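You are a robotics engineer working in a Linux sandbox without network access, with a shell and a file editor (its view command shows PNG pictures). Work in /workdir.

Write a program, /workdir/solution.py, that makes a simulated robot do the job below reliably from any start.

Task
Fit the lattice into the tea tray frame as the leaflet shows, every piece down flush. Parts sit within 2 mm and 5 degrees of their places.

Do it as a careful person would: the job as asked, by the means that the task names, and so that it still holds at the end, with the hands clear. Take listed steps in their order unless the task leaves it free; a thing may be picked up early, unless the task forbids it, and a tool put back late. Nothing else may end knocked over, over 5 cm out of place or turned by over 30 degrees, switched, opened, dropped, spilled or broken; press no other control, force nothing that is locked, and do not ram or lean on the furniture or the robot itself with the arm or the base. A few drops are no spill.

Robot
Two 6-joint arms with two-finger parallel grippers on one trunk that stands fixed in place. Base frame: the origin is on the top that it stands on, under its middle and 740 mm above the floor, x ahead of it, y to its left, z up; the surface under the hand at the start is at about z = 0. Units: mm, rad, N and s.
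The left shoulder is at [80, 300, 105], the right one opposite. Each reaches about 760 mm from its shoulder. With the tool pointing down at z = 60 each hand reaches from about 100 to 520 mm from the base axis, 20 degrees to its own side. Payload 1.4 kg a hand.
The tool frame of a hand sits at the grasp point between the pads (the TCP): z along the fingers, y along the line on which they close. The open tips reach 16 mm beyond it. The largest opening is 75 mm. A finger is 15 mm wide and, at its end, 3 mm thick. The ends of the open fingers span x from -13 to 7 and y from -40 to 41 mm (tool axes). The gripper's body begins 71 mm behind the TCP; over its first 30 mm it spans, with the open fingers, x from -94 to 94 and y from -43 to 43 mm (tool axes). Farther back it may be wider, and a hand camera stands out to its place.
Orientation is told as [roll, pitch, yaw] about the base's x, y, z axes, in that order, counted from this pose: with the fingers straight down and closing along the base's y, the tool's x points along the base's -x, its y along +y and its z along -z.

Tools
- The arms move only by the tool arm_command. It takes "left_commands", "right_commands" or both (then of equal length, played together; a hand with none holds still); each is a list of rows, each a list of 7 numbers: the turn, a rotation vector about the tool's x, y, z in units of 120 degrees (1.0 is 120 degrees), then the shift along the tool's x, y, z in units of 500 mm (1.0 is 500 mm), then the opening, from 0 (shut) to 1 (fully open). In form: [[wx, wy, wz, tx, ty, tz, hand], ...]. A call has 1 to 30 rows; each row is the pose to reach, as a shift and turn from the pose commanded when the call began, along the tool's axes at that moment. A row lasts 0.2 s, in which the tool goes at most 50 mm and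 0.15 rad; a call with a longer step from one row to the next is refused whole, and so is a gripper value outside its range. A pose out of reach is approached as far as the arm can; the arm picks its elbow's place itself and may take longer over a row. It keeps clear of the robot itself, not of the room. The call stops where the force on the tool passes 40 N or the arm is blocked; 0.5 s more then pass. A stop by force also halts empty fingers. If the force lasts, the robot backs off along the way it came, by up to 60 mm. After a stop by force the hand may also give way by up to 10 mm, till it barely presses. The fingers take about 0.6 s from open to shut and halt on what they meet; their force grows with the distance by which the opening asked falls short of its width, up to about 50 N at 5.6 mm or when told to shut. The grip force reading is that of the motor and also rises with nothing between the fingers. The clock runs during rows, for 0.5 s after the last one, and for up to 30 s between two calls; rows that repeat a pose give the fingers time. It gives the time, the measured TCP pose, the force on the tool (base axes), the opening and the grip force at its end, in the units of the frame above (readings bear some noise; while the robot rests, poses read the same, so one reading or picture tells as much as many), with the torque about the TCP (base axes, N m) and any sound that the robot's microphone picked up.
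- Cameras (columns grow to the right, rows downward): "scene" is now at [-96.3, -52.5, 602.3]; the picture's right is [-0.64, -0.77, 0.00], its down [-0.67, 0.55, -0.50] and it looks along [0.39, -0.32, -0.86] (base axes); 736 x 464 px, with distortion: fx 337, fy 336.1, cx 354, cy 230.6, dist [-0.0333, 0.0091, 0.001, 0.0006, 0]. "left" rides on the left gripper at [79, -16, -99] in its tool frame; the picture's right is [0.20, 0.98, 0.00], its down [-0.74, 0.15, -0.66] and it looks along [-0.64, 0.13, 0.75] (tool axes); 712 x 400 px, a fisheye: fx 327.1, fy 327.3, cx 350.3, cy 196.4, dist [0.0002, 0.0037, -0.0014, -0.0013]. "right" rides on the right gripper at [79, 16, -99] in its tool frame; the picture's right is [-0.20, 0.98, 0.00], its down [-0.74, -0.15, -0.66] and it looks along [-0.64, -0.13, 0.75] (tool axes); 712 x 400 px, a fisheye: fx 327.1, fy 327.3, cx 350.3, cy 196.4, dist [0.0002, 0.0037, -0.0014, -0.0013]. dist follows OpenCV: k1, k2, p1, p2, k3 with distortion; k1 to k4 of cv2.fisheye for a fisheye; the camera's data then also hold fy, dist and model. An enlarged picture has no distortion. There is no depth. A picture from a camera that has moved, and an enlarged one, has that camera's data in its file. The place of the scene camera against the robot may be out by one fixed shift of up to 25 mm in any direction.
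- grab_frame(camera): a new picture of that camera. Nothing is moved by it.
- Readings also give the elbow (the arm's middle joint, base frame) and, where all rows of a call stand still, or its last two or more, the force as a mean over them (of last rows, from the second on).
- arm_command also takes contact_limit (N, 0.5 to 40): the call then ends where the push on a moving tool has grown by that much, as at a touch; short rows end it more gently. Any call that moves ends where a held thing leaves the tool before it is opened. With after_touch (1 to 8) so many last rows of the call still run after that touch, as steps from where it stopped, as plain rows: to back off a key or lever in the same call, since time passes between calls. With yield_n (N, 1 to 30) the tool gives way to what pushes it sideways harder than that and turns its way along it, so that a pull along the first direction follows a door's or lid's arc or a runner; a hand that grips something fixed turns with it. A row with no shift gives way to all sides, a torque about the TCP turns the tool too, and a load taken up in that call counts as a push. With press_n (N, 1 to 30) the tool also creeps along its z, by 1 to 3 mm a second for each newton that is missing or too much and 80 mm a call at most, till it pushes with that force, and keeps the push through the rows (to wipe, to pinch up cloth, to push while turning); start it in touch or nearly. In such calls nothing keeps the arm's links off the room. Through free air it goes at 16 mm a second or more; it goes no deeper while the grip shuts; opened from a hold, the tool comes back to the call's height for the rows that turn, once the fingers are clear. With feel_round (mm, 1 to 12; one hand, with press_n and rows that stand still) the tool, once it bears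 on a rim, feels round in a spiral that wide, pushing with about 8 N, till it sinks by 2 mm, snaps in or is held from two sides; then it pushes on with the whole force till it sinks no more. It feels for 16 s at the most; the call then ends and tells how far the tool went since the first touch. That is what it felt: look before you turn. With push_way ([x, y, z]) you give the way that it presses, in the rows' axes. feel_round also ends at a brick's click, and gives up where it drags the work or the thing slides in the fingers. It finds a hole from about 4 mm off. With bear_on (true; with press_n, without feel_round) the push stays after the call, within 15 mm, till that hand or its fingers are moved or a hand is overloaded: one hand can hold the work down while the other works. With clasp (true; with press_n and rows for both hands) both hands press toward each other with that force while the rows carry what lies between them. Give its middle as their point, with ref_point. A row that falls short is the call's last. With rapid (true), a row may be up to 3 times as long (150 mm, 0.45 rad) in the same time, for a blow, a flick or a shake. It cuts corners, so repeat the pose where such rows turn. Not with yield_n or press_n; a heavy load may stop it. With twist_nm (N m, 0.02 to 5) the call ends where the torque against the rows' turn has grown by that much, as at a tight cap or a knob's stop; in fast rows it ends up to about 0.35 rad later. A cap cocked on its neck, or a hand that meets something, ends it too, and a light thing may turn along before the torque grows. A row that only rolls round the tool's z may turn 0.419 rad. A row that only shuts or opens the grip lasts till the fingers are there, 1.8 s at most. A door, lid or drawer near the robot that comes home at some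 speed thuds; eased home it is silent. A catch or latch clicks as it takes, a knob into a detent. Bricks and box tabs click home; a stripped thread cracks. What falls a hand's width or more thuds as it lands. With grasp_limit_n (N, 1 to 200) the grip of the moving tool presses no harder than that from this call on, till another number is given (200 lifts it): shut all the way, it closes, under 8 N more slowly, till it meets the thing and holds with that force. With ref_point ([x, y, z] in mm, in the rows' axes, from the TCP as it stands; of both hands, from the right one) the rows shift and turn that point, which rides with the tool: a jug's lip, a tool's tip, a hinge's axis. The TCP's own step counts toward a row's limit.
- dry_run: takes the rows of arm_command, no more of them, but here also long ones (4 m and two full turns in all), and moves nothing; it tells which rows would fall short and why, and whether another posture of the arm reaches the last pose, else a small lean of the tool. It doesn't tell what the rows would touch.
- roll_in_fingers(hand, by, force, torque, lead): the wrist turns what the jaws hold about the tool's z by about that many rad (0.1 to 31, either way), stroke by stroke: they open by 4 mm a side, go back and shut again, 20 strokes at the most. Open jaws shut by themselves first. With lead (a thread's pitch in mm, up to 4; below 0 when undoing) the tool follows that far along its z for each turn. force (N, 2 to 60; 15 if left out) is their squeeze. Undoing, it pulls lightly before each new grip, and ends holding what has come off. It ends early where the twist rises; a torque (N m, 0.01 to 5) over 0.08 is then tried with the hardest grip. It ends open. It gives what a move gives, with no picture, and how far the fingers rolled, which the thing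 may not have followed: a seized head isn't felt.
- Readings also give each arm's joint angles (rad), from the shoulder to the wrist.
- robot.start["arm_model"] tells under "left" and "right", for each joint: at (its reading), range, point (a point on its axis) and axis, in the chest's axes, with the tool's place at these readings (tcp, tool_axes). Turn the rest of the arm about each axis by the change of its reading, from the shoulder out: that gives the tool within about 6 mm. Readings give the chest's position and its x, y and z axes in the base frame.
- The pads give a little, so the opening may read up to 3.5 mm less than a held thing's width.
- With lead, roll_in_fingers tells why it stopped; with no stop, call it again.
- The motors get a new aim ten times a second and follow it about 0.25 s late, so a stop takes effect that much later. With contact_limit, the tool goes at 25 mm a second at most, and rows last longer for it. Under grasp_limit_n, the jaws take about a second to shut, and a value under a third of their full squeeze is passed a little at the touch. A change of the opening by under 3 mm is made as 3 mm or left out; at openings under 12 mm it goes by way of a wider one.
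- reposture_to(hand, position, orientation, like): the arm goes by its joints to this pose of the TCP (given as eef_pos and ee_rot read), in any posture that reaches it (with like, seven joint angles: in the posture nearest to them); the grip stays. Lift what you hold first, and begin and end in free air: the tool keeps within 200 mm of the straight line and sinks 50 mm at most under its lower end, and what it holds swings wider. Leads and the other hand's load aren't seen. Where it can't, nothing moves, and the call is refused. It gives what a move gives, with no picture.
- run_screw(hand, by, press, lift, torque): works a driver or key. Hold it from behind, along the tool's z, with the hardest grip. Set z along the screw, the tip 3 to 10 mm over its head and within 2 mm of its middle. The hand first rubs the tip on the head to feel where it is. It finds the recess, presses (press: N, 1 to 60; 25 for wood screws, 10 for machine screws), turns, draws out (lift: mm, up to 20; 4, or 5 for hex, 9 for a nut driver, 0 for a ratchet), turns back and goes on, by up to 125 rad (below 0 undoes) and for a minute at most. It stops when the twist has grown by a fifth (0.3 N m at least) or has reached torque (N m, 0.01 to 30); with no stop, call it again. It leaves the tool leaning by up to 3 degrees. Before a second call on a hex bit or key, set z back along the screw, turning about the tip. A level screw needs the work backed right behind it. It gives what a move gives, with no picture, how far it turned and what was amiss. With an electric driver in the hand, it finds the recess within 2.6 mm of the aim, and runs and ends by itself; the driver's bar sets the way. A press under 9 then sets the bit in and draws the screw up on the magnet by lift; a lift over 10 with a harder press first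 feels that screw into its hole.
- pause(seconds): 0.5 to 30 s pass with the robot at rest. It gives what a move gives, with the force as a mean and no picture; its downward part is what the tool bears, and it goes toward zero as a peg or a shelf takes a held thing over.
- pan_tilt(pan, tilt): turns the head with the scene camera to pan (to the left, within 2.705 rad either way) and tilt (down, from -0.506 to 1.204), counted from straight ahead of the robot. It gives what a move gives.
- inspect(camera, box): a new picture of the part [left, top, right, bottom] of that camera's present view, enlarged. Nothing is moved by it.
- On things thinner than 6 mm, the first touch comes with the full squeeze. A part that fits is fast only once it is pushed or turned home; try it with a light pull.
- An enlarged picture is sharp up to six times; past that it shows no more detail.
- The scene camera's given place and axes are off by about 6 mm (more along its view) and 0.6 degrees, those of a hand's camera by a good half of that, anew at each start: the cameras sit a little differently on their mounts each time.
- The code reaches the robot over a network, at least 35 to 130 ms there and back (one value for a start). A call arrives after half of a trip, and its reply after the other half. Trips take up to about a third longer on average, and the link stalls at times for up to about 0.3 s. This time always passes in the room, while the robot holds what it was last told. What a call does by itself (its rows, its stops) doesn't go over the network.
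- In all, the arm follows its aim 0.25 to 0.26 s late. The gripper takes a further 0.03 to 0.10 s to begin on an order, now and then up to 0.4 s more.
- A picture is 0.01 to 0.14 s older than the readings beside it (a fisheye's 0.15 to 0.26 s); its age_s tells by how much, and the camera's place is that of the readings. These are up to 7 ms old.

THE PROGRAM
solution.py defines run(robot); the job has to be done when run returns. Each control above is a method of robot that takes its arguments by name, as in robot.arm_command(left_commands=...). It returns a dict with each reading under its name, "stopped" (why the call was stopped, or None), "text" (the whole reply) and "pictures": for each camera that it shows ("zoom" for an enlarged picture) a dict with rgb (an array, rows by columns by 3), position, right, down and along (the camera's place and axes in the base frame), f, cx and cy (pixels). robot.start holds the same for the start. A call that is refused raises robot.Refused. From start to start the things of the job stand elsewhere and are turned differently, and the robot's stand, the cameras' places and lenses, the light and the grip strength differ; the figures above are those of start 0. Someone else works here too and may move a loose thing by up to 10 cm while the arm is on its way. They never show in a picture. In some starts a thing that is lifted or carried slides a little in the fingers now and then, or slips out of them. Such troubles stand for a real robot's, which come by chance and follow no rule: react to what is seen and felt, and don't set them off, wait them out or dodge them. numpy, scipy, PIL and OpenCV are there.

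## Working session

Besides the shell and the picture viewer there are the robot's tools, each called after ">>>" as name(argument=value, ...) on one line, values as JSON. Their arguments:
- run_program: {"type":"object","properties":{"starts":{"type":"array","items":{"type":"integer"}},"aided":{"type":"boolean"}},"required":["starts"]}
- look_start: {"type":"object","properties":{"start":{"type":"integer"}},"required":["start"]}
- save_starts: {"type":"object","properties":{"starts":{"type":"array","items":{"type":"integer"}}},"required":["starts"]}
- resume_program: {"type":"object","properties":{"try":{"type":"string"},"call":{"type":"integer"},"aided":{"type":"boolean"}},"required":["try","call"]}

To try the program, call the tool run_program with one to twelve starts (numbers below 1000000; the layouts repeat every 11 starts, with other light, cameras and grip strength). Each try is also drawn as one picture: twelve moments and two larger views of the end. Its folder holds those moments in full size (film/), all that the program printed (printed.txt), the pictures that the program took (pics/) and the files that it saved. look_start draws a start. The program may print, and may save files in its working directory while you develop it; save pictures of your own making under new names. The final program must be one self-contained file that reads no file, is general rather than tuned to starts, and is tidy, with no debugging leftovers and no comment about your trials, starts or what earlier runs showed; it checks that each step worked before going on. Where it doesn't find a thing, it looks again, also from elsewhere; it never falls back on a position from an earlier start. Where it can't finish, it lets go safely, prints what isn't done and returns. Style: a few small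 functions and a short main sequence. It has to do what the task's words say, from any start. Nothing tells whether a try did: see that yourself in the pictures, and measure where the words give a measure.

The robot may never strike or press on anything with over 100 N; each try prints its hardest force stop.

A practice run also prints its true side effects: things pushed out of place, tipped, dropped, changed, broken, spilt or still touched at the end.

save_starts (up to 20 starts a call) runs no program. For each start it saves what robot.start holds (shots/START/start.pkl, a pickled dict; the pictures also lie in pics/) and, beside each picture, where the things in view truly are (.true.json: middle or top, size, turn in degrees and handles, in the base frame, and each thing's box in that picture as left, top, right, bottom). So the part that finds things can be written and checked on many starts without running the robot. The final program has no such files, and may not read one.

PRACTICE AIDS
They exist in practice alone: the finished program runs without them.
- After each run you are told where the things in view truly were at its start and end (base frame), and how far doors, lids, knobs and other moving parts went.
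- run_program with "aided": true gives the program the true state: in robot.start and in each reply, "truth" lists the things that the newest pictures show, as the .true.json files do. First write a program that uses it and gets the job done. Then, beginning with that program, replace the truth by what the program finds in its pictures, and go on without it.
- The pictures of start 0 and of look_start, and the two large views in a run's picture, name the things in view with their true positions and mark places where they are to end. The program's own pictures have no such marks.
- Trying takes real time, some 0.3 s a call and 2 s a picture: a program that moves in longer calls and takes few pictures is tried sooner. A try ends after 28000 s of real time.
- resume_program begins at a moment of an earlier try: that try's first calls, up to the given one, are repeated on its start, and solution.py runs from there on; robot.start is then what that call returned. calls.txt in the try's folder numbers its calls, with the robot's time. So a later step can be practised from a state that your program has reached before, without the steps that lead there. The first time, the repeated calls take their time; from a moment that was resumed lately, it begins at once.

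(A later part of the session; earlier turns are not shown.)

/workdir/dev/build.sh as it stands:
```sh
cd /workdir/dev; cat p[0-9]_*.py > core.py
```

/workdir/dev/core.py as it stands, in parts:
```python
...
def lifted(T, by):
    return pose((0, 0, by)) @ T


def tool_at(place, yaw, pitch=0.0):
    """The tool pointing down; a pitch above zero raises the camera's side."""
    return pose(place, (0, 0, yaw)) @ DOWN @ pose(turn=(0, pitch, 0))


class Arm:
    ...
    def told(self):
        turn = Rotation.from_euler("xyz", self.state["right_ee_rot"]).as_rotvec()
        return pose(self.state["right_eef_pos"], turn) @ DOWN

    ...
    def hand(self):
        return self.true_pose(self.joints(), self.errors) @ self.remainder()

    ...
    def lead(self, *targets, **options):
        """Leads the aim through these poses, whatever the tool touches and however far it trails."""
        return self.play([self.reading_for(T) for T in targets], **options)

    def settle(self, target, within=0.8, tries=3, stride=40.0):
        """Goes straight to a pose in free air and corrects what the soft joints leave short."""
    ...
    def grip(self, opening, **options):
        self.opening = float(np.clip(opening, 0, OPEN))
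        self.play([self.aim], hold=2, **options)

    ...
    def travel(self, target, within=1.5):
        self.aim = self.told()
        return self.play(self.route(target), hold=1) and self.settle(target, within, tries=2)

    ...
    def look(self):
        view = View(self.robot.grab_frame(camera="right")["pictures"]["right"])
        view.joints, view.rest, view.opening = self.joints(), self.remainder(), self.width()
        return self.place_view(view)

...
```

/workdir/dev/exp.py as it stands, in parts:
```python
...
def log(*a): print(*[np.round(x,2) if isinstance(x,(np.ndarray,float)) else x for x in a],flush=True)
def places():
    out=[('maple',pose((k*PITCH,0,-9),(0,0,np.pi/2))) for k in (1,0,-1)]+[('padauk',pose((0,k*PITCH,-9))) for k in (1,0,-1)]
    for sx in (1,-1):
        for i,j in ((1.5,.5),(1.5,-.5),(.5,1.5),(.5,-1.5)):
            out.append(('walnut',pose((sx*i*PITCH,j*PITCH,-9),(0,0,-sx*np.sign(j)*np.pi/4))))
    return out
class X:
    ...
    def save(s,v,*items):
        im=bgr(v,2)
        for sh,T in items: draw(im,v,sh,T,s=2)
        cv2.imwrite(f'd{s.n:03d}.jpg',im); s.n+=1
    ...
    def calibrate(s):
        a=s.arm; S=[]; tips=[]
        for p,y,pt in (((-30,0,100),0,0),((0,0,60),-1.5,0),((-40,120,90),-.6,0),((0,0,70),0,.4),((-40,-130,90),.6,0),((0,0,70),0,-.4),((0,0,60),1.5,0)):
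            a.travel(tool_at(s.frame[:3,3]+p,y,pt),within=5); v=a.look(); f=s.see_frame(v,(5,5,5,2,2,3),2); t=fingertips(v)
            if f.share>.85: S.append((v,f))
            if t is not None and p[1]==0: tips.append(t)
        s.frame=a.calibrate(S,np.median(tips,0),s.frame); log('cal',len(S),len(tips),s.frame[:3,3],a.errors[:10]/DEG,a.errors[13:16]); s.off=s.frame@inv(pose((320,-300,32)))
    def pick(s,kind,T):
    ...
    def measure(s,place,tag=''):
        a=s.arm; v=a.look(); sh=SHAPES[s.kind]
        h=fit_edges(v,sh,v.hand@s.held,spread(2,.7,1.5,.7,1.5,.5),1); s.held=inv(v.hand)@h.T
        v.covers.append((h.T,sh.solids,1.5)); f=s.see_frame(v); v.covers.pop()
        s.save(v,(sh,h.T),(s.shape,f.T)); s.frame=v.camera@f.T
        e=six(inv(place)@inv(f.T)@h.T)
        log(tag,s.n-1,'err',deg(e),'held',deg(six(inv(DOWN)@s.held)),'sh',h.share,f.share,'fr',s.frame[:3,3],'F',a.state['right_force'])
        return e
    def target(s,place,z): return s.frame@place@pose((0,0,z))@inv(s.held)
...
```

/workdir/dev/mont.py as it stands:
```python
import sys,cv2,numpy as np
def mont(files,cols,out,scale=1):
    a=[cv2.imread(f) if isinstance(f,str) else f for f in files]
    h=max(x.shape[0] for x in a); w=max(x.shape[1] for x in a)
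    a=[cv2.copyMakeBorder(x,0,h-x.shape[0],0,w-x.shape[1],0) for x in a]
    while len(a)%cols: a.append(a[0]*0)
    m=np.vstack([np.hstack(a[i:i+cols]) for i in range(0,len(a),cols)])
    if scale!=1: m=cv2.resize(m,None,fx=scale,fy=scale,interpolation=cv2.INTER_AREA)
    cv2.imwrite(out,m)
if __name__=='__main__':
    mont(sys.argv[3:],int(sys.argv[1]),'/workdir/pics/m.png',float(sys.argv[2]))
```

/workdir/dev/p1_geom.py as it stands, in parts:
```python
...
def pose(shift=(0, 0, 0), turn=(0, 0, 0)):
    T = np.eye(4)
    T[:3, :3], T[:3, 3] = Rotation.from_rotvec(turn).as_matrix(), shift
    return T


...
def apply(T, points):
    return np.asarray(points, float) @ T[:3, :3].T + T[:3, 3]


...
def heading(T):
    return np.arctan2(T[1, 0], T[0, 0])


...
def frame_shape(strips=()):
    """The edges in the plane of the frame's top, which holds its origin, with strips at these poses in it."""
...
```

```bash
cd /workdir; d=$(ls -d runs/* | tail -1); cat $d/out.txt; python dev/mont.py 2 0.8 $d/z*.png
```

```text
1row [ 0.  0. -2.] got [-0.1  0.2 -0.3] [ 0.  2. -0.]
1row [ 0.  0. -2.] got [-0.1 -0.3 -1.9] [ 0. -0. -0.]
1row [ 0.  0. -2.] got [-0.6 -0.2 -2.5] [ 0. -0. -0.]
1row [ 0.  0. -2.] got [-0.1  0.2 -1.5] [ 0. -0. -0.]
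1row [ 0.  0. -2.] got [ 0.   0.2 -2.2] [-0. -0.  2.]
1row [ 0.  0. -2.] got [-0.6  0.  -2.2] [-0.  1. -0.]
1row [ 0.  0. -2.] got [ 0.3 -0.5 -1.8] [ 0. -3. -2.]
1row [ 0.  0. -2.] got [ 0.1  0.3 -0.9] [ 0. -0. -0.]
5row [ 0.  0. -2.] got [ 0.1  0.1 -1.8] [-0. -2.  0.]
5row [ 0.  0. -2.] got [-0.2  0.1 -2.3] [-0.  2.  2.]
5row [ 0.  0. -2.] got [-0.3  0.  -2.4] [ 0.  0. -2.]
5row [ 0.  0. -2.] got [ 0.4 -0.2 -1.7] [-0. -2.  0.]
5row [ 0.  0. -2.] got [ 0.1  0.2 -2. ] [ 0. -0.  2.]
5row [ 0.  0. -2.] got [-0.1 -0.2 -2.1] [ 0.  0. -2.]
5row [ 0.  0. -2.] got [-0.3  0.1 -1.6] [ 0. -0.  2.]
5row [ 0.  0. -2.] got [ 0.6  0.  -2.3] [-0. -0.  0.]
8row [ 0.  0. -4.] got [-0.2 -0.2 -3.9] [ 0.  0. -2.]
8row [ 0.  0. -4.] got [ 0.2  0.3 -4.3] [ 0. -0.  2.]
8row [ 0.  0. -4.] got [ 0.4 -0.3 -3.8] [ 0. -1.  0.]
8row [ 0.  0. -4.] got [-0.1 -0.3 -4. ] [ 0. -0. -2.]
8row [ 0.  0. -4.] got [-0.4  1.1 -3.6] [-0.  1.  4.]
8row [ 0.  0. -4.] got [ 0.2 -0.6 -4.4] [-0.  0. -2.]
up [ 0.  0. 50.] got [-1.4  0.  46.4] [-0.  7. -2.]
down [ 0.  0. -6.] got [ 1.   0.  -2.8] [ 0. -5.  2.]
cl [ 0.  0. -2.] got [-0.5  0.3 -2.7] [ 0.  0. -0.]
cl [ 0.  0. -2.] got [ 0.2 -0.1 -1.5] [ 0.  0. -0.]
cl [ 0.  0. -2.] got [ 0.4 -0.5 -1.4] [ 0. -2. -2.]
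cl [ 0.  0. -2.] got [ 0.4  0.3 -1.9] [ 0. -2.  2.]
cl [ 0.  0. -2.] got [ 0.   0.5 -2.1] [-0.  1.  2.]
cl [ 0.  0. -2.] got [-0.6 -0.5 -1.8] [-0.  1. -4.]
cl [ 0.  0. -2.] got [ 0.8 -0.5 -1.6] [-0. -1.  0.]
cl [ 0.  0. -2.] got [-0.2  0.8 -3. ] [-0.  1.  2.]
x [0.5 0.  0. ] got [-0.1  0.   0.1] [-0. -0.  0.]
x [0.5 0.  0. ] got [ 0.1 -0.5 -0.4] [-0.  4. -2.]
x [0.5 0.  0. ] got [0. 0. 0.] [ 0. -0. -0.]
x [0.5 0.  0. ] got [ 0.6  0.2 -0.4] [-0. -2.  0.]
x [0.5 0.  0. ] got [0.  0.  0.1] [-0. -0.  2.]
x [0.5 0.  0. ] got [ 1.2 -0.3 -0.3] [-0.  2. -0.]
x [0.5 0.  0. ] got [0.1 0.  0. ] [ 0. -0. -0.]
x [0.5 0.  0. ] got [0. 0. 0.] [ 0. -0. -0.]
y [0.  0.5 0. ] got [ 0.   0.3 -0.1] [ 0. -0. -0.]
y [0.  0.5 0. ] got [0.7 0.7 0.8] [ 0. -2. -2.]
y [0.  0.5 0. ] got [0. 0. 0.] [ 0. -0. -0.]
y [0.  0.5 0. ] got [0.6 1.  0. ] [-0. -1.  0.]
y [0.  0.5 0. ] got [ 0.  -0.1  0. ] [-0. -0.  0.]
y [0.  0.5 0. ] got [ 0.1  0.8 -0.7] [ 0.  1. -0.]
y [0.  0.5 0. ] got [-0.1  0.5 -0.1] [ 0. -0. -0.]
y [0.  0.5 0. ] got [ 0.  -0.2  0. ] [ 0. -0. -0.]
y [0.   0.15 0.  ] got [0. 0. 0.] [ 0. -0. -0.]
y [0.   0.15 0.  ] got [0.  0.1 0. ] [ 0. -0. -0.]
y [0.   0.15 0.  ] got [0.  0.8 0.5] [ 0. -0. -0.]
y [0.   0.15 0.  ] got [0. 0. 0.] [ 0. -0. -0.]
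y [0.   0.15 0.  ] got [0. 0. 0.] [ 0. -0. -0.]
y [0.   0.15 0.  ] got [0. 0. 0.] [ 0. -0. -0.]
y [0.   0.15 0.  ] got [0. 0. 0.] [ 0. -0. -0.]
y [0.   0.15 0.  ] got [0. 0. 0.] [ 0. -0. -0.]
```

View /workdir/pics/m.png

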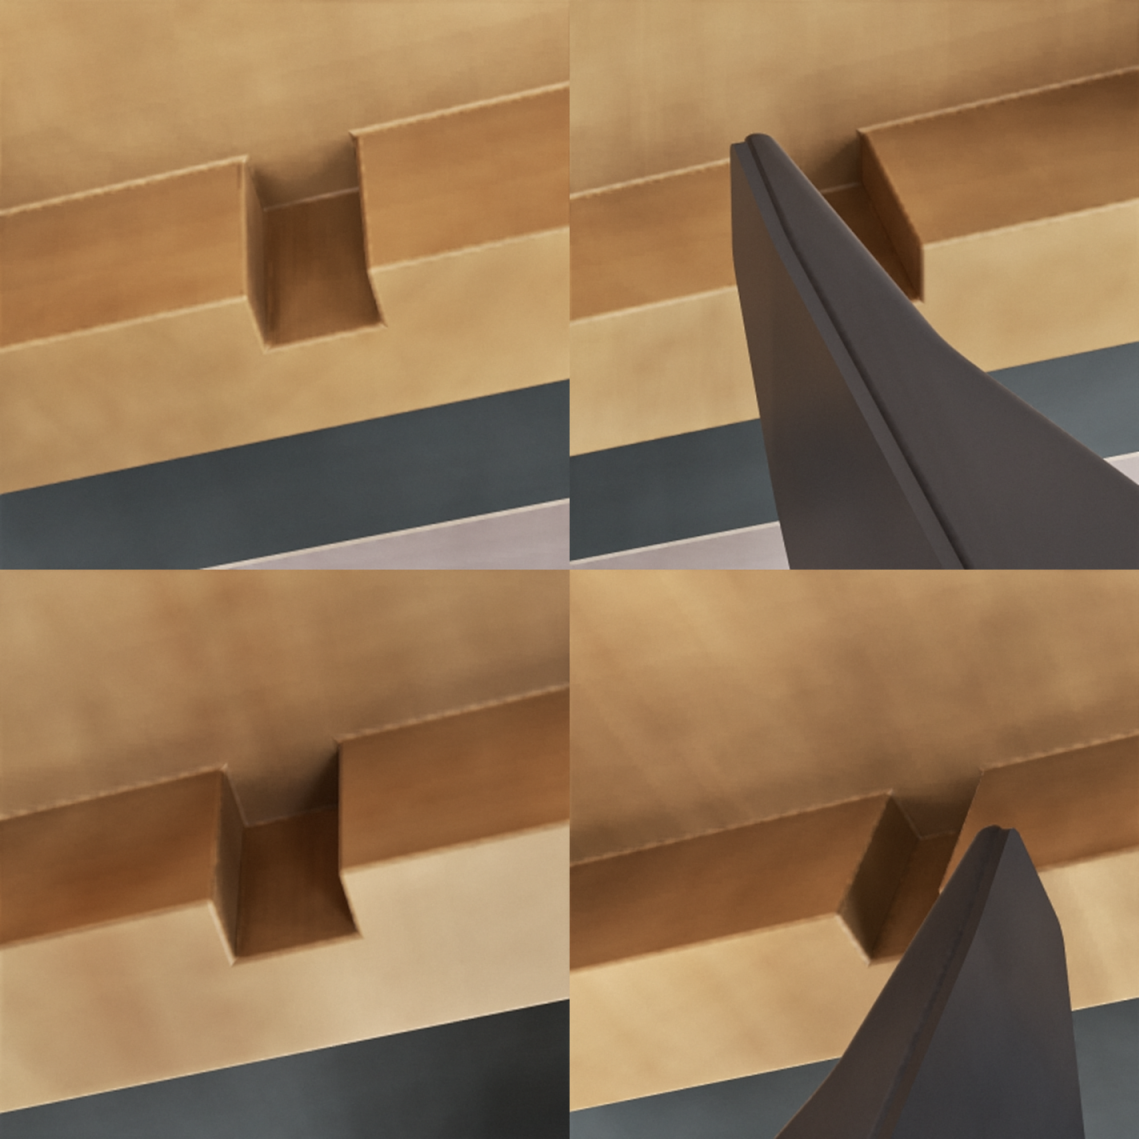

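```bash
cd /workdir
cat >> dev/exp.py <<'EOF'
    def aimed(s,place,side,h,roll,way=1):
        e=pose((0,-way*WIDTH/2,-HEIGHT/2))
        return s.frame@place@pose((0,way*side,h+HEIGHT))@e@pose(turn=(way*roll,0,0))@inv(e)@inv(s.held)
    def now(s,place): return six(inv(s.frame@place)@s.arm.hand()@s.held)
    def put2(s,place,way=1,R=8*DEG):
        a=s.arm; strip=s.kind!='walnut'
        for tr in range(4):
            way=-way
            stages=[(13,13,R),(9,8,R),(5.5,4,R)] if strip else [(0,13,0),(0,8,0),(0,3,0)]
            if tr==0: a.travel(s.aimed(place,*stages[0],way),within=3)
            else: a.settle(s.aimed(place,0,16,0,way),0,1); a.settle(s.aimed(place,*stages[0],way),0,1)
            s.measure(place,'hover')
            for st in stages[1:]:
                a.settle(s.aimed(place,*st,way),0,1,stride=3)
                log('  stage',deg(six(inv(s.aimed(place,*st,way)@s.held)@a.hand()@s.held)))
            a.aim=a.told()
            if strip:
                a.lead(s.aimed(place,-2.5,-4,R,way),stride=2); log('  in',deg(s.now(place)),a.state['right_force'])
                a.lead(s.aimed(place,-.5,-8,0,way),stride=1); log('  up',deg(s.now(place)),a.state['right_force'])
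            else:
                a.lead(s.aimed(place,0,-8,0,way),stride=3); log('  in',deg(s.now(place)),a.state['right_force'])
            if s.now(place)[2]<15:
                a.lead(s.aimed(place,0,-21,0,way),stride=3,hold=1); log('  home',deg(s.now(place)),a.state['right_force'])
                if s.now(place)[2]<2: break
        if strip: s.measure(place,'end')
        a.grip(16); a.lead(lifted(a.hand(),45),stride=20)
        if s.kind!='walnut': s.strips.append(place); s.shape=frame_shape(s.strips)
EOF
cat > solution.py <<'EOF'
import sys,time; sys.path.insert(0,'/workdir/dev')
from exp import *
def run(robot):
    x=X(robot); t0=time.time(); x.calibrate()
    src=[(280,-50),(280,-5),(360,40,2),(280,-550),(280,-595),(280,-640),(295,-140),(295,-95),(295,-460),(205,-505)]
    for (kind,place),p in zip(places(),src):
        x.pick(kind,x.off@pose((p[0],p[1],18),(0,0,p[2]*DEG if len(p)>2 else 0))); x.put2(place); log('t',time.time()-t0)
    x.arm.travel(tool_at((290,-300,120),0)); x.save(x.arm.look())
EOF
```

```text
(no output)
```

>>> run_program(starts=[3])

```text
start 3: the program ran to its end; ended at 356 s after 249 calls; force stops 0; side effects: none; picture: runs/013_start3/film.png
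truly, at the start (base frame, mm): tea tray frame middle [320.0, -300.0, 21.0], turned -90.0 degrees; maple lattice strip middle [360.0, 40.0, 18.0], turned -178.0 degrees; maple lattice strip middle [280.0, -5.0, 18.0], turned 0.0 degrees; maple lattice strip middle [280.0, -50.0, 18.0], turned 0.0 degrees; padauk lattice strip middle [280.0, -550.0, 18.0], turned 0.0 degrees; padauk lattice strip middle [280.0, -595.0, 18.0], turned 0.0 degrees; padauk lattice strip middle [280.0, -640.0, 18.0], turned 0.0 degrees; walnut diagonal middle [91.0, -83.0, 9.0], turned 132.0 degrees; walnut diagonal middle [205.0, -505.0, 18.0], turned 0.0 degrees; walnut diagonal middle [169.0, -469.0, 18.0], turned 179.0 degrees; walnut diagonal middle [295.0, -95.0, 18.0], turned 0.0 degrees; walnut diagonal middle [295.0, -140.0, 18.0], turned 0.0 degrees; walnut diagonal middle [287.0, -684.0, 18.0], turned 12.0 degrees; walnut diagonal middle [295.0, -460.0, 18.0], turned 0.0 degrees; mdf backing board middle [430.0, 250.0, 9.0], turned -90.0 degrees; lattice tray job board middle [320.0, -300.0, 5.0], turned -90.0 degrees
truly, at the end (base frame, mm): tea tray frame middle [320.0, -300.0, 21.0], turned -90.0 degrees; maple lattice strip middle [269.0, -300.0, 23.0], turned -90.0 degrees; maple lattice strip middle [320.0, -300.0, 23.0], turned 90.0 degrees; maple lattice strip middle [371.0, -300.0, 23.0], turned 90.0 degrees; padauk lattice strip middle [320.0, -249.0, 23.0], turned 0.0 degrees; padauk lattice strip middle [320.0, -300.0, 23.0], turned 0.0 degrees; padauk lattice strip middle [320.0, -351.0, 23.0], turned 0.0 degrees; walnut diagonal middle [91.0, -83.0, 9.0], turned 132.0 degrees; walnut diagonal middle [159.0, -406.0, 17.0], turned -160.0 degrees; walnut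 diagonal middle [345.0, -376.0, 23.0], turned 45.0 degrees; walnut diagonal middle [169.0, -469.0, 18.0], turned 179.0 degrees; walnut diagonal middle [397.0, -326.0, 23.0], turned 45.0 degrees; walnut diagonal middle [397.0, -275.0, 23.0], turned -45.0 degrees; walnut diagonal middle [287.0, -684.0, 18.0], turned 12.0 degrees; walnut diagonal middle [346.0, -223.0, 23.0], turned -45.0 degrees; mdf backing board middle [430.0, 250.0, 9.0], turned -90.0 degrees
```

```bash
cd /workdir; d=$(ls -d runs/* | tail -1); grep -v -E '^(w|grasp|hover (maple|padauk|walnut))' $d/out.txt | sed -e 's/held.*sh/sh/' -e 's/  */ /g'
```

```text
cal 7 4 [ 321.89 -296.14 32. ] [ 0.06 -0.63 1.15 -1.66 -0.37 3.43 0.95 -0.62 1.6 -0.13] [ 2.29 -1.62 -1.93]
hover 1 err [ 2.07 -12.03 33.12 -7.9 0.66 0.09] sh 0.9 1.0 fr [ 322.08 -297.58 32.02] F [0.3, 1.0, 0.2]
 stage [ 0.03 1.16 -2.41 0.51 0.28 0.1 ]
 stage [ 0.16 -0.48 0.42 -0.15 -0.27 0.04]
 in [ 0.28 0.13 17.83 -8.86 -0.31 0.12] [2.0, -0.1, 1.7]
 up [-0.42 -1.14 17.1 -1.22 0.15 -0.14] [-1.9, -0.1, 4.4]
hover 2 err [-0.44 11.16 32.2 7.43 -0.23 0.21] sh 0.77 1.0 fr [ 321.46 -297.39 32.33] F [-1.8, 0.2, -0.1]
 stage [ 0.04 0.5 -0.1 0.23 -0.1 0.27]
 stage [ 0.9 0.47 0. -0.04 -0.14 -0.13]
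 in [-0.32 -2.17 16.41 8.21 -0.12 -0.2 ] [-1.5, 0.7, 1.0]
 up [ 0.15 -1.12 8.61 0.56 -0.15 0.03] [2.0, 0.5, 0.6]
 home [-0.11 -0.94 0.19 0.05 -0.23 0.04] [0.6, 1.0, 1.8]
end 3 err [-0.55 -0.21 0.62 0.24 -0.13 -0.13] sh 0.91 1.0 fr [ 322.3 -297.14 31.92] F [0.6, 1.0, 1.8]
t 54.81
hover 5 err [ 0.28 -12.38 31.4 -8.24 -0. 0.12] sh 0.88 1.0 fr [ 322.31 -297.1 32.04] F [0.4, -0.3, -1.2]
 stage [-0.45 -0.04 -0.78 0.26 0.13 0.18]
 stage [ 0.12 0.8 -0.16 -0.14 0.02 -0.17]
 in [ 0.14 0.16 17.79 -8.49 -0.02 -0.05] [2.5, 0.7, 2.6]
 up [ 0.24 -0.91 14.98 -0.7 -0.23 -0.11] [-1.2, 0.1, 2.1]
 home [ 0.58 -0.94 6.52 -0.57 -0.34 -0.11] [-0.6, -0.3, 8.0]
hover 6 err [-0.44 11.81 33.81 7.21 -1.52 -0.18] sh 0.74 1.0 fr [ 321.2 -297.14 32.31] F [-1.4, 0.1, -0.5]
 stage [-0.32 0.17 -0.7 0.24 -0.48 -0.39]
 stage [ 0.12 -1.56 0.1 -0.06 0.08 0.27]
 in [-1.38 -2.37 18.93 7.69 0.52 -0.11] [-3.1, -0.6, 2.1]
 up [ 0.38 -1. 9.69 0.06 0.22 0.14] [-1.9, -0.5, -0.3]
 home [-0.04 -1.41 1.86 -0.57 0.34 -0.01] [0.3, 0.4, 3.9]
end 7 err [-0.35 -0.38 2.68 0.05 -0.32 -0.23] sh 0.88 1.0 fr [ 322.35 -296.45 31.59] F [0.3, 0.4, 3.9]
t 93.28
hover 9 err [ 1.97 -11.95 30.24 -8.66 -0.36 -0.02] sh 0.89 1.0 fr [ 322.65 -297.05 32.28] F [0.8, 0.2, 0.4]
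 stage [ 0.14 0.01 -1.36 0.24 -0.24 -0.04]
 stage [-1.3 0.54 0.35 0.31 0.28 -0.1 ]
 in [-0.01 1.22 17.1 -8.83 0.03 0. ] [0.6, -0.3, 2.3]
 up [-0.06 0.56 9.54 -0.47 -0.2 -0.02] [-1.8, 0.8, -0.2]
 home [ 0.59 -0.37 -0.68 -0.4 -0.08 0.09] [0.3, 0.2, 2.2]
end 10 err [-0.16 -0.22 -0.29 -0.56 0.44 -0.03] sh 0.9 0.99 fr [ 322.86 -296.51 31.94] F [0.3, 0.2, 2.2]
t 121.53
hover 12 err [ 0.08 -12.24 31.19 -7.46 0.39 -0.14] sh 0.82 1.0 fr [ 322.49 -296.49 32.11] F [-0.3, 0.0, 0.7]
 stage [ 0.44 -0.92 -0.47 0.12 0.17 -0.14]
 stage [-0.14 0.14 0.81 -0.31 -0.13 0.22]
 in [-0.43 1.44 14.57 -8.53 0.14 0.02] [-0.3, -1.1, 0.8]
 up [-0.17 -0.43 7.83 -0.68 -0.06 -0.18] [2.1, 1.2, 0.3]
 home [-0.12 -0.63 -0.66 -0.66 -0.39 -0.18] [0.6, 1.0, 3.1]
end 13 err [-0.72 -0.43 -0.31 -0.85 -0.48 0.02] sh 0.79 1.0 fr [ 322.51 -296.69 31.53] F [0.6, 1.0, 3.1]
t 145.76
hover 15 err [ -0.06 -11.22 31.51 -7.32 0.65 -0.06] sh 0.85 1.0 fr [ 322.23 -296.24 31.95] F [0.5, -0.8, 0.6]
 stage [-0.29 0.17 -1.48 0.32 0.41 -0.05]
 stage [-1.04 -0.69 -0.29 -0.17 0.05 -0.1 ]
 in [ 0.96 2.09 17.57 -8.53 -0.39 0.15] [0.0, -0.7, 1.6]
 up [ 0.69 -0.05 15.12 -0.57 -0.45 -0.06] [-0.2, 1.2, 1.7]
hover 16 err [-0.52 12.52 31.72 7.89 -0.89 0.31] sh 0.9 1.0 fr [ 321.71 -295.71 32.69] F [-4.5, 0.6, -1.5]
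 stage [-0.49 -0.41 0.31 0.05 0.03 -0.28]
 stage [ 0.94 1.07 1.86 0.05 -0.2 0.16]
 in [ 1.06 -1.99 16.21 8.09 -0.31 0.16] [-0.5, 1.5, 2.1]
 up [-0.37 -0.63 8.2 0.46 0.16 0.04] [-1.8, 0.0, -0.4]
 home [ 0.34 -0.23 -1.38 0.35 0.16 -0.08] [0.9, -0.9, 2.8]
end 17 err [-0.25 -0.04 -0.91 0.09 -0.03 -0.11] sh 0.76 1.0 fr [ 322.6 -296. 31.98] F [0.9, -0.9, 2.8]
t 178.76
hover 19 err [ 1.58 -12.77 30.86 -7.95 -0.32 -0.17] sh 0.86 0.99 fr [ 322.36 -295.6 31.99] F [-0.4, -0.8, 0.4]
 stage [-0.56 0.27 -0.28 0.05 -0.03 -0.15]
 stage [-0.07 -0.34 0.41 -0.19 0.02 0.26]
 in [ 0.65 1.77 17.94 -8.41 -0.32 -0.57] [0.8, -1.9, 3.3]
 up [ 0.39 -0.34 15.31 -0.51 -0.4 -0.36] [1.0, 0.2, 4.6]
hover 20 err [ 1.29 12.97 31.72 8.23 0.55 0.75] sh 0.93 1.0 fr [ 322.01 -296.17 32.11] F [-1.0, 0.2, -0.2]
 stage [ 0.25 0.68 0.63 0.33 0.03 -0.08]
 stage [ 0.44 0.94 1.6 0.34 -0.15 -0.16]
 in [ 0.64 -0.73 19.02 8.45 -0.75 0.74] [-0.8, 1.1, 3.1]
 up [ 0.41 1.33 13.44 0.98 -0.41 0.85] [0.4, -0.6, 3.4]
 home [ 0.52 1.19 9.95 0.41 -0.45 0.85] [0.3, -0.7, 10.8]
hover 21 err [ -0.64 -11.65 29.55 -7.74 -0.2 -0.29] sh 0.82 1.0 fr [ 322.47 -296.24 32.07] F [-4.8, -1.8, -2.2]
 stage [ 0.78 -1.69 2.24 -0.13 -0.4 -0.04]
 stage [ 0.24 -0.34 1.14 -0.12 -0.41 0.07]
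 in [-0.35 -0.18 18.42 -8.84 0.2 0.56] [2.5, -0.5, 3.9]
 up [-0.42 -1.47 15.76 -1.33 -0.07 0.59] [-0.8, 0.3, 5.0]
hover 22 err [ 2.57 12.07 31.26 7.49 0.31 0.08] sh 0.91 1.0 fr [ 322.03 -295.91 32.62] F [2.6, 1.2, -0.6]
 stage [-0.62 0.65 -0.16 0.04 0.36 0.16]
 stage [ 1.21 0.28 1.49 -0.16 -0.15 -0.16]
 in [ 0.01 -1.99 13.94 8.73 -0.2 -0.05] [6.3, 0.5, 1.4]
 up [ 0.29 -0.3 8.91 0.7 0.05 0.09] [0.6, 0.0, -0.4]
 home [ 0.59 -0.13 -0.24 0.62 -0.35 0.1 ] [-0.4, -0.2, 2.8]
end 23 err [-0.14 -0.13 -0.17 0.97 -0.55 -0.01] sh 0.87 1.0 fr [ 322.54 -295.91 31.98] F [-0.4, -0.2, 2.8]
t 242.1
hover 25 err [ 0.07 0.92 32.98 -0.26 -0.33 0.2 ] sh 0.72 0.99 fr [ 322.18 -296.84 31.75] F [-1.4, 0.6, 0.9]
 stage [-0.81 -0.49 -1.52 -0.05 0.19 -0.07]
 stage [ 0.14 0.2 0.83 0.14 -0.07 -0.08]
 in [-0.76 0.45 11.26 0.23 -0.01 0.15] [3.3, -0.4, 1.9]
 home [ 0.29 0.46 -0.25 0.23 0.11 0.04] [1.1, 0.0, 2.9]
t 263.78
hover 27 err [-0.09 0.99 30.46 0.16 0.29 0.36] sh 0.73 1.0 fr [ 322.19 -297.1 31.74] F [-0.2, 0.2, 0.0]
 stage [ 0.6 0.04 0.16 -0.04 0.16 -0.04]
 stage [-0.14 0.1 -2.09 0.08 -0.23 -0.03]
 in [-0.19 0.08 11.59 0.29 0.18 0.08] [-2.1, 0.1, -0.8]
 home [ 0.32 -0.28 0.01 -0.03 -0.11 -0.03] [0.2, -0.2, 1.6]
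t 285.44
hover 29 err [ 2.03 -1.45 30.89 -0.35 0.03 -0.16] sh 0.58 0.97 fr [ 322.2 -295.64 32.04] F [0.4, 0.3, 0.2]
 stage [ 0.87 0.16 -1.24 0.05 0.06 -0.16]
 stage [-0.21 -0.03 -0.13 0.06 0.07 -0.16]
 in [-0.09 1.22 17.31 0.34 -0.22 0.35] [2.2, -1.7, 5.6]
hover 30 err [ 0.2 1.71 31.85 0.3 -0.11 0.41] sh 0.59 0.98 fr [ 322.5 -296.45 32.01] F [-1.1, -0.4, -0.6]
 stage [ 0.22 0.4 2.04 0.19 -0.11 0.12]
 stage [-0.66 0.2 0.84 0.3 -0.11 0. ]
 in [ 0.28 0.05 9.98 -0.18 0.22 -0.1 ] [0.9, 0.8, 0.5]
 home [ 0.52 0.4 0. -0.12 0.06 -0.17] [0.1, 0.0, 3.5]
t 311.57
hover 32 err [ 0.42 -0.37 33.67 0.12 -0.53 -0.12] sh 0.79 1.0 fr [ 322.09 -296. 31.89] F [0.0, -0.5, 0.6]
 stage [-0.57 0.56 -0.78 0.3 0.1 0.04]
 stage [ 0.31 -0.2 0.75 0.09 -0.02 0.04]
 in [ 0.37 -0.12 9.24 -0.15 0.2 0.15] [0.4, -1.5, 1.7]
 home [-0.47 -0.3 0.77 -0.3 -0.04 -0.07] [-0.9, 0.1, 3.6]
t 331.16
```

```bash
cd /workdir; cat > solution.py <<'EOF'
import sys,time; sys.path.insert(0,'/workdir/dev')
from exp import *
import exp
def attempt(s,place,way,var):
    a=s.arm; R=var['R']*DEG; st=var['st']
    a.travel(s.aimed(place,*st[0],R,way),within=4)
    f0=s.frame.copy(); old=exp.log; exp.log=lambda *a:0; s.save=lambda *a:0; s.measure(place); exp.log=old
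    for p in st[1:]: a.settle(s.aimed(place,*p,R,way),0,1,stride=3)
    a.aim=a.told(); side,h=var['end']; out=[]
    a.lead(s.aimed(place,side,h,R,way),stride=2)
    def edge(): 
        x=six(inv(s.aimed(place,0,0,R,way)@s.held)@a.hand()@s.held); T=inv(s.frame@place)@a.hand()@s.held
        p=apply(T,(0,-way*4.5,-9)); return np.array([way*p[1]+4.5,p[2]-9])
    out.append(edge())
    for k in range(var.get('more',0)):
        if out[-1][1]<-1.8: break
        side-=2; a.lead(s.aimed(place,side,h,R,way),stride=1); out.append(edge())
    a.lead(s.aimed(place,side*var['keep'],-8,0,way),stride=1); z1=s.now(place)[2]
    if z1<15.5: a.lead(s.aimed(place,0,-21,0,way),stride=3,hold=1)
    z2=s.now(place)[2]
    log(var['n'],'yaw',int(heading(place)/DEG),way,*[np.round(o,1) for o in out],round(z1,1),round(z2,1),'OK' if z2<2.5 else 'FAIL',np.round(s.frame[:2,3],1))
    a.settle(s.aimed(place,0,14,0,way),0,1)
def run(robot):
    x=X(robot); t0=time.time(); x.calibrate()
    x.pick('maple',x.off@pose((280,-50,18)))
    V=[dict(n='A',R=10,st=[(15,12),(10,7),(6,3.5)],end=(-5,-3.5),keep=.4),
       dict(n='B',R=10,st=[(15,12),(10,7),(6,3)],end=(-3,-3.5),keep=.4,more=2),
       dict(n='C',R=14,st=[(15,12),(10,7),(6,3)],end=(-4,-4.5),keep=.5)]
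    for _,place in places()[:6]:
        for way in (1,-1):
            for v in V: attempt(x,place,way,v)
EOF
```

```text
(no output)
```

>>> run_program(starts=[4])

```text
start 4: the program ran to its end; ended at 501 s after 334 calls; force stops 0; side effects: lattice low2 is still touched; picture: runs/014_start4/film.png
truly, at the start (base frame, mm): tea tray frame middle [320.0, -300.0, 21.0], turned -90.0 degrees; maple lattice strip middle [280.0, 40.0, 18.0], turned 0.0 degrees; maple lattice strip middle [280.0, -5.0, 18.0], turned 0.0 degrees; maple lattice strip middle [280.0, -50.0, 18.0], turned 0.0 degrees; padauk lattice strip middle [333.0, -582.0, 18.0], turned 179.0 degrees; padauk lattice strip middle [320.0, -683.0, 18.0], turned 176.0 degrees; padauk lattice strip middle [280.0, -640.0, 18.0], turned 0.0 degrees; walnut diagonal middle [95.0, -126.0, 9.0], turned -26.0 degrees; walnut diagonal middle [203.0, -457.0, 18.0], turned -82.0 degrees; walnut diagonal middle [205.0, -505.0, 18.0], turned 0.0 degrees; walnut diagonal middle [109.0, -467.0, 9.0], turned 48.0 degrees; walnut diagonal middle [295.0, -95.0, 18.0], turned 0.0 degrees; walnut diagonal middle [295.0, -140.0, 18.0], turned 0.0 degrees; walnut diagonal middle [309.0, -531.0, 18.0], turned 115.0 degrees; walnut diagonal middle [295.0, -460.0, 18.0], turned 0.0 degrees; mdf backing board middle [430.0, 250.0, 9.0], turned -90.0 degrees
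truly, at the end (base frame, mm): tea tray frame middle [318.0, -300.0, 21.0], turned -90.0 degrees; maple lattice strip middle [280.0, 40.0, 18.0], turned 0.0 degrees; maple lattice strip middle [280.0, -5.0, 18.0], turned 0.0 degrees; maple lattice strip middle [308.0, -350.0, 36.0], turned -1.0 degrees; padauk lattice strip middle [333.0, -582.0, 18.0], turned 179.0 degrees; padauk lattice strip middle [320.0, -683.0, 18.0], turned 176.0 degrees; padauk lattice strip middle [280.0, -640.0, 18.0], turned 0.0 degrees; walnut diagonal middle [95.0, -126.0, 9.0], turned -26.0 degrees; walnut diagonal middle [203.0, -457.0, 18.0], turned -82.0 degrees; walnut diagonal middle [205.0, -505.0, 18.0], turned 0.0 degrees; walnut diagonal middle [109.0, -467.0, 9.0], turned 48.0 degrees; walnut diagonal middle [295.0, -95.0, 18.0], turned 0.0 degrees; walnut diagonal middle [295.0, -140.0, 18.0], turned 0.0 degrees; walnut diagonal middle [309.0, -531.0, 18.0], turned 115.0 degrees; walnut diagonal middle [295.0, -460.0, 18.0], turned 0.0 degrees; lattice tray job board middle [320.0, -300.0, 5.0], turned -90.0 degrees
```

```bash
cd /workdir; d=$(ls -d runs/* | tail -1); sed -e 's/  */ /g' $d/out.txt | sort -s -k1,1
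```

```text
A yaw 89 1 [-1.1 -1.1] 15.3 9.3 FAIL [ 320.7 -297.7]
A yaw 89 -1 [-0.9 -0.5] 15.3 7.0 FAIL [ 322.1 -297.8]
A yaw 89 1 [0.1 0.1] 14.7 14.2 FAIL [ 320.5 -297. ]
A yaw 89 -1 [-0.5 -0.7] 12.6 4.8 FAIL [ 321.8 -297.7]
A yaw 89 1 [ 1.2 -2.6] 10.2 2.5 OK [ 321. -297.4]
A yaw 89 -1 [-1.2 -2.2] 9.3 2.4 OK [ 322.2 -298. ]
A yaw 0 1 [-1.5 -1.4] 10.2 3.4 FAIL [ 321.7 -298.2]
A yaw 0 -1 [-1.4 0.7] 15.5 12.7 FAIL [ 321.3 -298.8]
A yaw 0 1 [-2.1 -1.3] 13.2 4.6 FAIL [ 321.2 -297.6]
A yaw 0 -1 [-2. -2.3] 14.6 9.5 FAIL [ 321.1 -298.2]
A yaw 0 1 [-4.9 -1.1] 16.3 16.3 FAIL [ 320.2 -297.1]
A yaw 0 -1 [-1.4 -2.2] 13.8 9.0 FAIL [ 319.9 -297.5]
B yaw 89 1 [ 1.7 -0.7] [-0.2 -2.2] 5.6 -0.5 OK [ 320.9 -297. ]
B yaw 89 -1 [3.1 1.9] [2.1 1.7] [0.8 1.2] 18.6 18.6 FAIL [ 322. -297.5]
B yaw 89 1 [-0.9 -3.2] 10.1 1.0 OK [ 320.6 -297.2]
B yaw 89 -1 [3.1 0.7] [2. 0.6] [-0.8 -0.9] 10.9 3.6 FAIL [ 322.2 -298.4]
B yaw 89 1 [2.5 0.7] [ 1.7 -0.1] [ 1.4 -0.3] 13.8 13.0 FAIL [ 320.9 -297.3]
B yaw 89 -1 [ 0.6 -1.2] [-0.1 -1.2] [-1.2 -2.2] 9.1 2.0 OK [ 322.4 -297.7]
B yaw 0 1 [-0.5 0.2] [-1.1 -0.2] [-2.7 -0.1] 9.6 2.1 OK [ 321.6 -298.5]
B yaw 0 -1 [-1.9 -0.7] [-3.1 -1. ] [-4.1 -1.7] 15.7 15.7 FAIL [ 321. -298.6]
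B yaw 0 1 [0.7 1.9] [-1. 1.2] [-2.6 0.3] 14.3 7.7 FAIL [ 321.6 -298.4]
B yaw 0 -1 [-2.2 -1. ] [-3.3 -1.5] [-3.4 -2. ] 13.8 9.8 FAIL [ 321.1 -298.1]
B yaw 0 1 [-1.5 -2.4] 14.1 8.7 FAIL [ 320.1 -296.9]
B yaw 0 -1 [-1.4 -0.3] [-3.9 -0.2] [-4.6 -2. ] 14.1 9.7 FAIL [ 319.4 -297.3]
C yaw 89 1 [ 0.3 -1.7] 8.9 -0.5 OK [ 320.7 -297.5]
C yaw 89 -1 [ 0. -2.3] 12.9 5.7 FAIL [ 321.6 -298. ]
C yaw 89 1 [-0.3 -3.5] 8.8 0.2 OK [ 320.6 -298.2]
C yaw 89 -1 [-0.6 -2.8] 11.3 4.4 FAIL [ 322. -297.3]
C yaw 89 1 [ 0.2 -4.2] 10.5 3.6 FAIL [ 321. -297.7]
C yaw 89 -1 [-0.6 -2.4] 10.2 2.6 FAIL [ 322.3 -297.5]
C yaw 0 1 [-1.4 -2. ] 9.7 2.8 FAIL [ 321.3 -298.1]
C yaw 0 -1 [-2.4 -2.3] 14.2 13.4 FAIL [ 321. -298.6]
C yaw 0 1 [-1.8 -1.8] 13.0 1.2 OK [ 321.4 -297.8]
C yaw 0 -1 [ 0.8 -1.3] 8.6 0.5 OK [ 321.2 -298.2]
C yaw 0 1 [-1.1 -2.9] 5.8 -1.5 OK [ 320. -297.]
C yaw 0 -1 [-0.2 -1. ] 12.9 9.8 FAIL [ 319. -297.2]
cal 7 5 [ 321.46 -297.12 32. ] [ 0.14 0.18 1.03 -1.65 -0.58 0.66 0.2 -0.33 1.29 0.02] [ 0.61 2.89 -2.08]
grasp [ 25.78 -0.01 -13.54 -0.01 -0.22 -0.02]
hover maple 0 0.62 [ 0.52 -0.56 0.37 0.92 -0.08 0.08]
w 8.0 54.7
```

```bash
cd /workdir; d=$(ls -d runs/* | tail -1); sed -e 's/  */ /g' $d/out.txt | cut -c1-70 | sed -n 5,12p; ls $d/pics | grep png | wc -l; python dev/mont.py 3 0.8 $(ls $d/pics/*right.png | sed -n '10p;11p;12p;14p;20p;28p;34p;40p;44p')
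```

```text
A yaw 89 1 [-1.1 -1.1] 15.3 9.3 FAIL [ 320.7 -297.7]
B yaw 89 1 [ 1.7 -0.7] [-0.2 -2.2] 5.6 -0.5 OK [ 320.9 -297. ]
C yaw 89 1 [ 0.3 -1.7] 8.9 -0.5 OK [ 320.7 -297.5]
A yaw 89 -1 [-0.9 -0.5] 15.3 7.0 FAIL [ 322.1 -297.8]
B yaw 89 -1 [3.1 1.9] [2.1 1.7] [0.8 1.2] 18.6 18.6 FAIL [ 322. -297.5
C yaw 89 -1 [ 0. -2.3] 12.9 5.7 FAIL [ 321.6 -298. ]
A yaw 89 1 [0.1 0.1] 14.7 14.2 FAIL [ 320.5 -297. ]
B yaw 89 1 [-0.9 -3.2] 10.1 1.0 OK [ 320.6 -297.2]
47
```

View /workdir/pics/m.png

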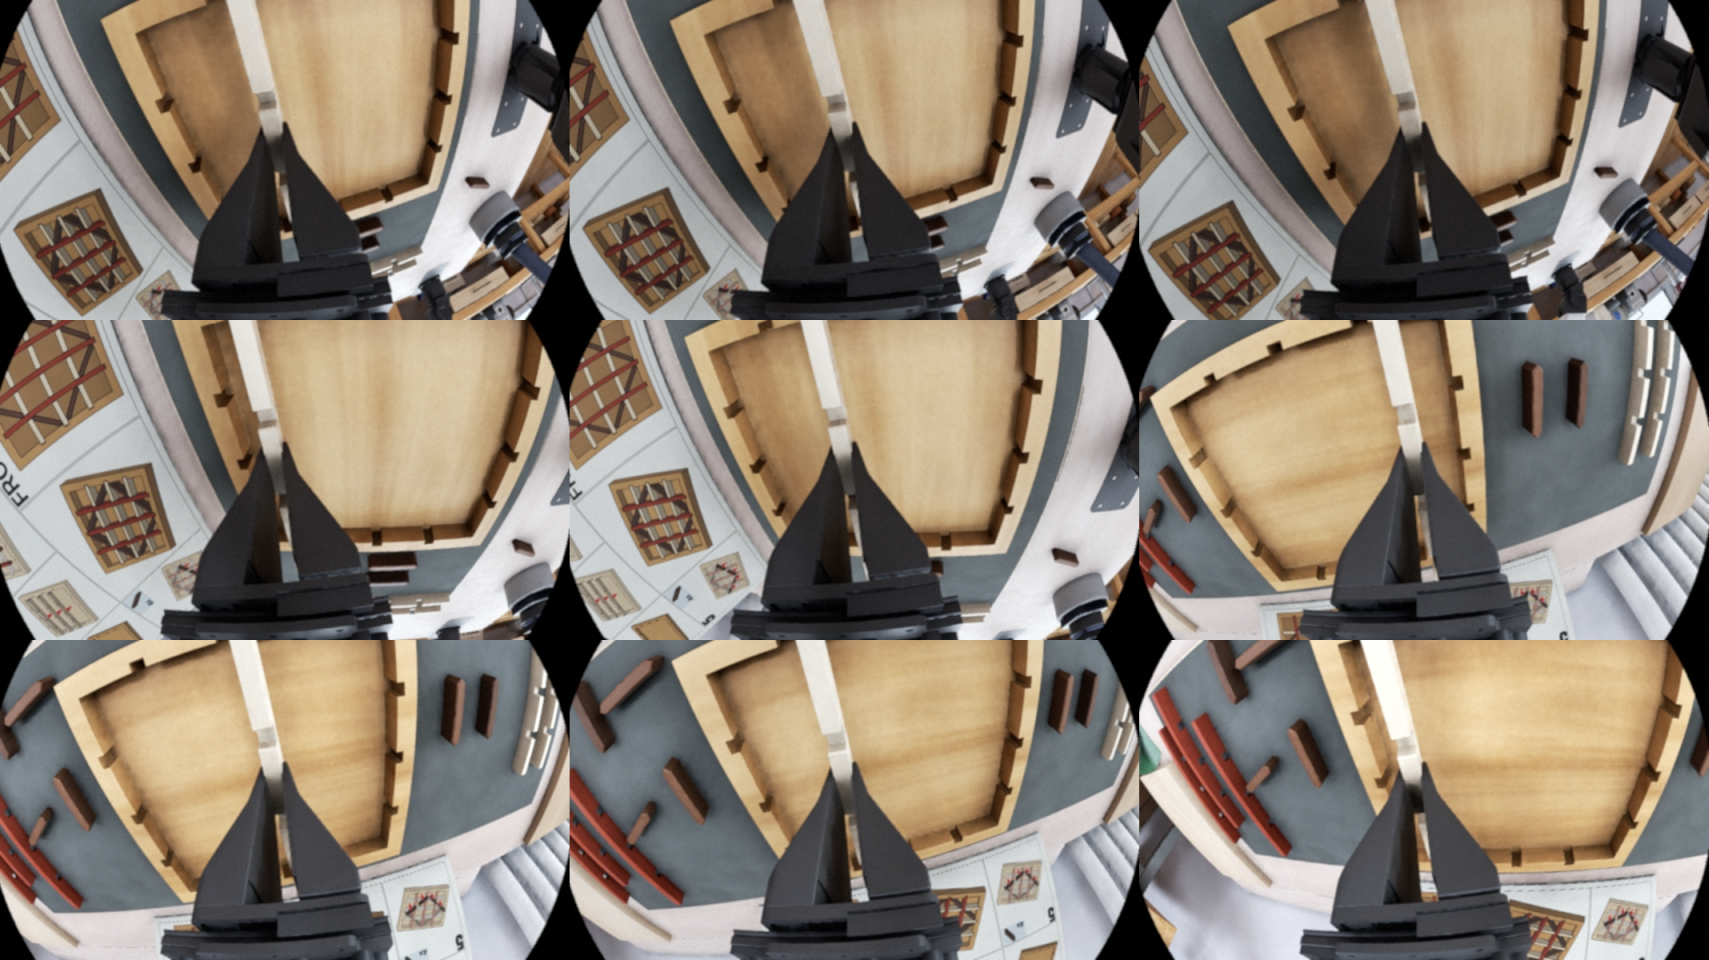

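```bash
cd /workdir; python -c "
import json
d=json.load(open('shots/0/pics/000_scene.true.json'))
d=d if isinstance(d,list) else d.get('things',d)
for t in d[:1]+d[7:10]: print(t)
"; ls runs/014_start4/pics | head -5; cat runs/014_start4/pics/$(ls runs/014_start4/pics | grep json | sed -n 12p)
```

```text
{'name': 'tea tray frame', 'centre': [320.0, -300.0, 21.0], 'size': [227.0, 227.0, 23.0], 'yaw': -90.0, 'tilt': 0, 'foot_top_z': [9.0, 32.0], 'box': [256, 126, 402, 247]}
{'name': 'walnut diagonal', 'centre': [84.0, -121.0, 9.0], 'size': [58.0, 9.0, 18.0], 'yaw': -121.0, 'tilt': 0, 'foot_top_z': [0.0, 18.0], 'box': [312, 309, 345, 321]}
{'name': 'walnut diagonal', 'centre': [142.0, -377.0, 9.0], 'size': [58.0, 9.0, 18.0], 'yaw': 45.0, 'tilt': 129, 'foot_top_z': [-1.0, 18.0], 'box': [395, 212, 408, 221]}
{'name': 'walnut diagonal', 'centre': [144.0, -503.0, 14.0], 'size': [58.0, 9.0, 18.0], 'yaw': -172.0, 'tilt': 11, 'foot_top_z': [0.0, 28.0], 'box': [455, 185, 463, 196]}
000_left.json
000_left.png
000_right.json
000_right.png
000_scene.json
{"position": [365.3, -402.1, 172.3], "right": [-0.9624, 0.1932, 0.1912], "down": [0.2702, 0.7542, 0.5984], "along": [-0.0285, 0.6276, -0.778], "f": 327.1, "cx": 350.3, "cy": 196.4, "fy": 327.3, "dist": [0.0002, 0.0037, -0.0014, -0.0013], "model": "fisheye", "age_s": 0.198}
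```

```bash
cd /workdir; cat > solution.py <<'EOF'
import sys,time; sys.path.insert(0,'/workdir/dev')
from exp import *
import exp
def truth(a):
    for t in a.state.get('truth',[]):
        if t['name'].startswith('maple') and abs(t['centre'][1]+300)<100: return t
def attempt(s,place,err):
    a=s.arm; P=place@pose((err[0],err[1],0),(0,0,err[2]*DEG))
    a.travel(s.target(P,32),within=4); s.measure(place)
    a.settle(s.target(P,26),0,1,stride=3); a.settle(s.target(P,21),0,1,stride=3)
    a.aim=a.told(); a.lead(s.target(P,16),stride=2); e=s.now(place)
    a.grip(12.5)
    T=s.frame@P@inv(s.held); T[2,3]=s.frame[2,3]+TIP+2.5
    a.lead(T,stride=3)
    a.lead(*[T@pose((0,y,0)) for y in (4.5,-4.5,5.5,-5.5,0)],stride=2)
    a.opening=22; a.lead(lifted(T,25))
    r=s.robot.grab_frame(camera='right'); t=[t for t in r['truth'] if t['name'].startswith('maple') and abs(t['centre'][1]+300)<100][0]
    fr=[t for t in r['truth'] if t['name'].startswith('tea')][0]
    ok=t['centre'][2]<24
    LOG('yaw',int(heading(place)/DEG),err,'at',deg(e)[[0,1,2,5]],'OK' if ok else 'FAIL',t['centre'],t['yaw'],t['tilt'],fr['centre'][:2])
    if ok: return s.frame@place
    y=t['yaw']*DEG; y+=np.pi*(np.cos(y-heading(place))<0)
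    return s.frame@inv(pose(fr['centre'][:2]+[32]))@pose(t['centre'],(0,0,y))
LOG=exp.log
def run(robot):
    x=X(robot); t0=time.time(); x.calibrate(); exp.log=lambda *a:0; x.save=lambda *a:0
    T=x.off@pose((280,-50,18))
    E=[(0,0,0),(0,1.2,0),(0,-1.2,0),(0,0,.6),(.9,.7,0),(-.9,-.7,0),(0,1,-.6),(0,0,0)]
    for k in (0,4):
        for e in E:
            x.pick('maple',T); x.arm.lead(lifted(x.arm.hand(),30),stride=8); T=attempt(x,places()[k][1],e)
EOF
```

```text
(no output)
```

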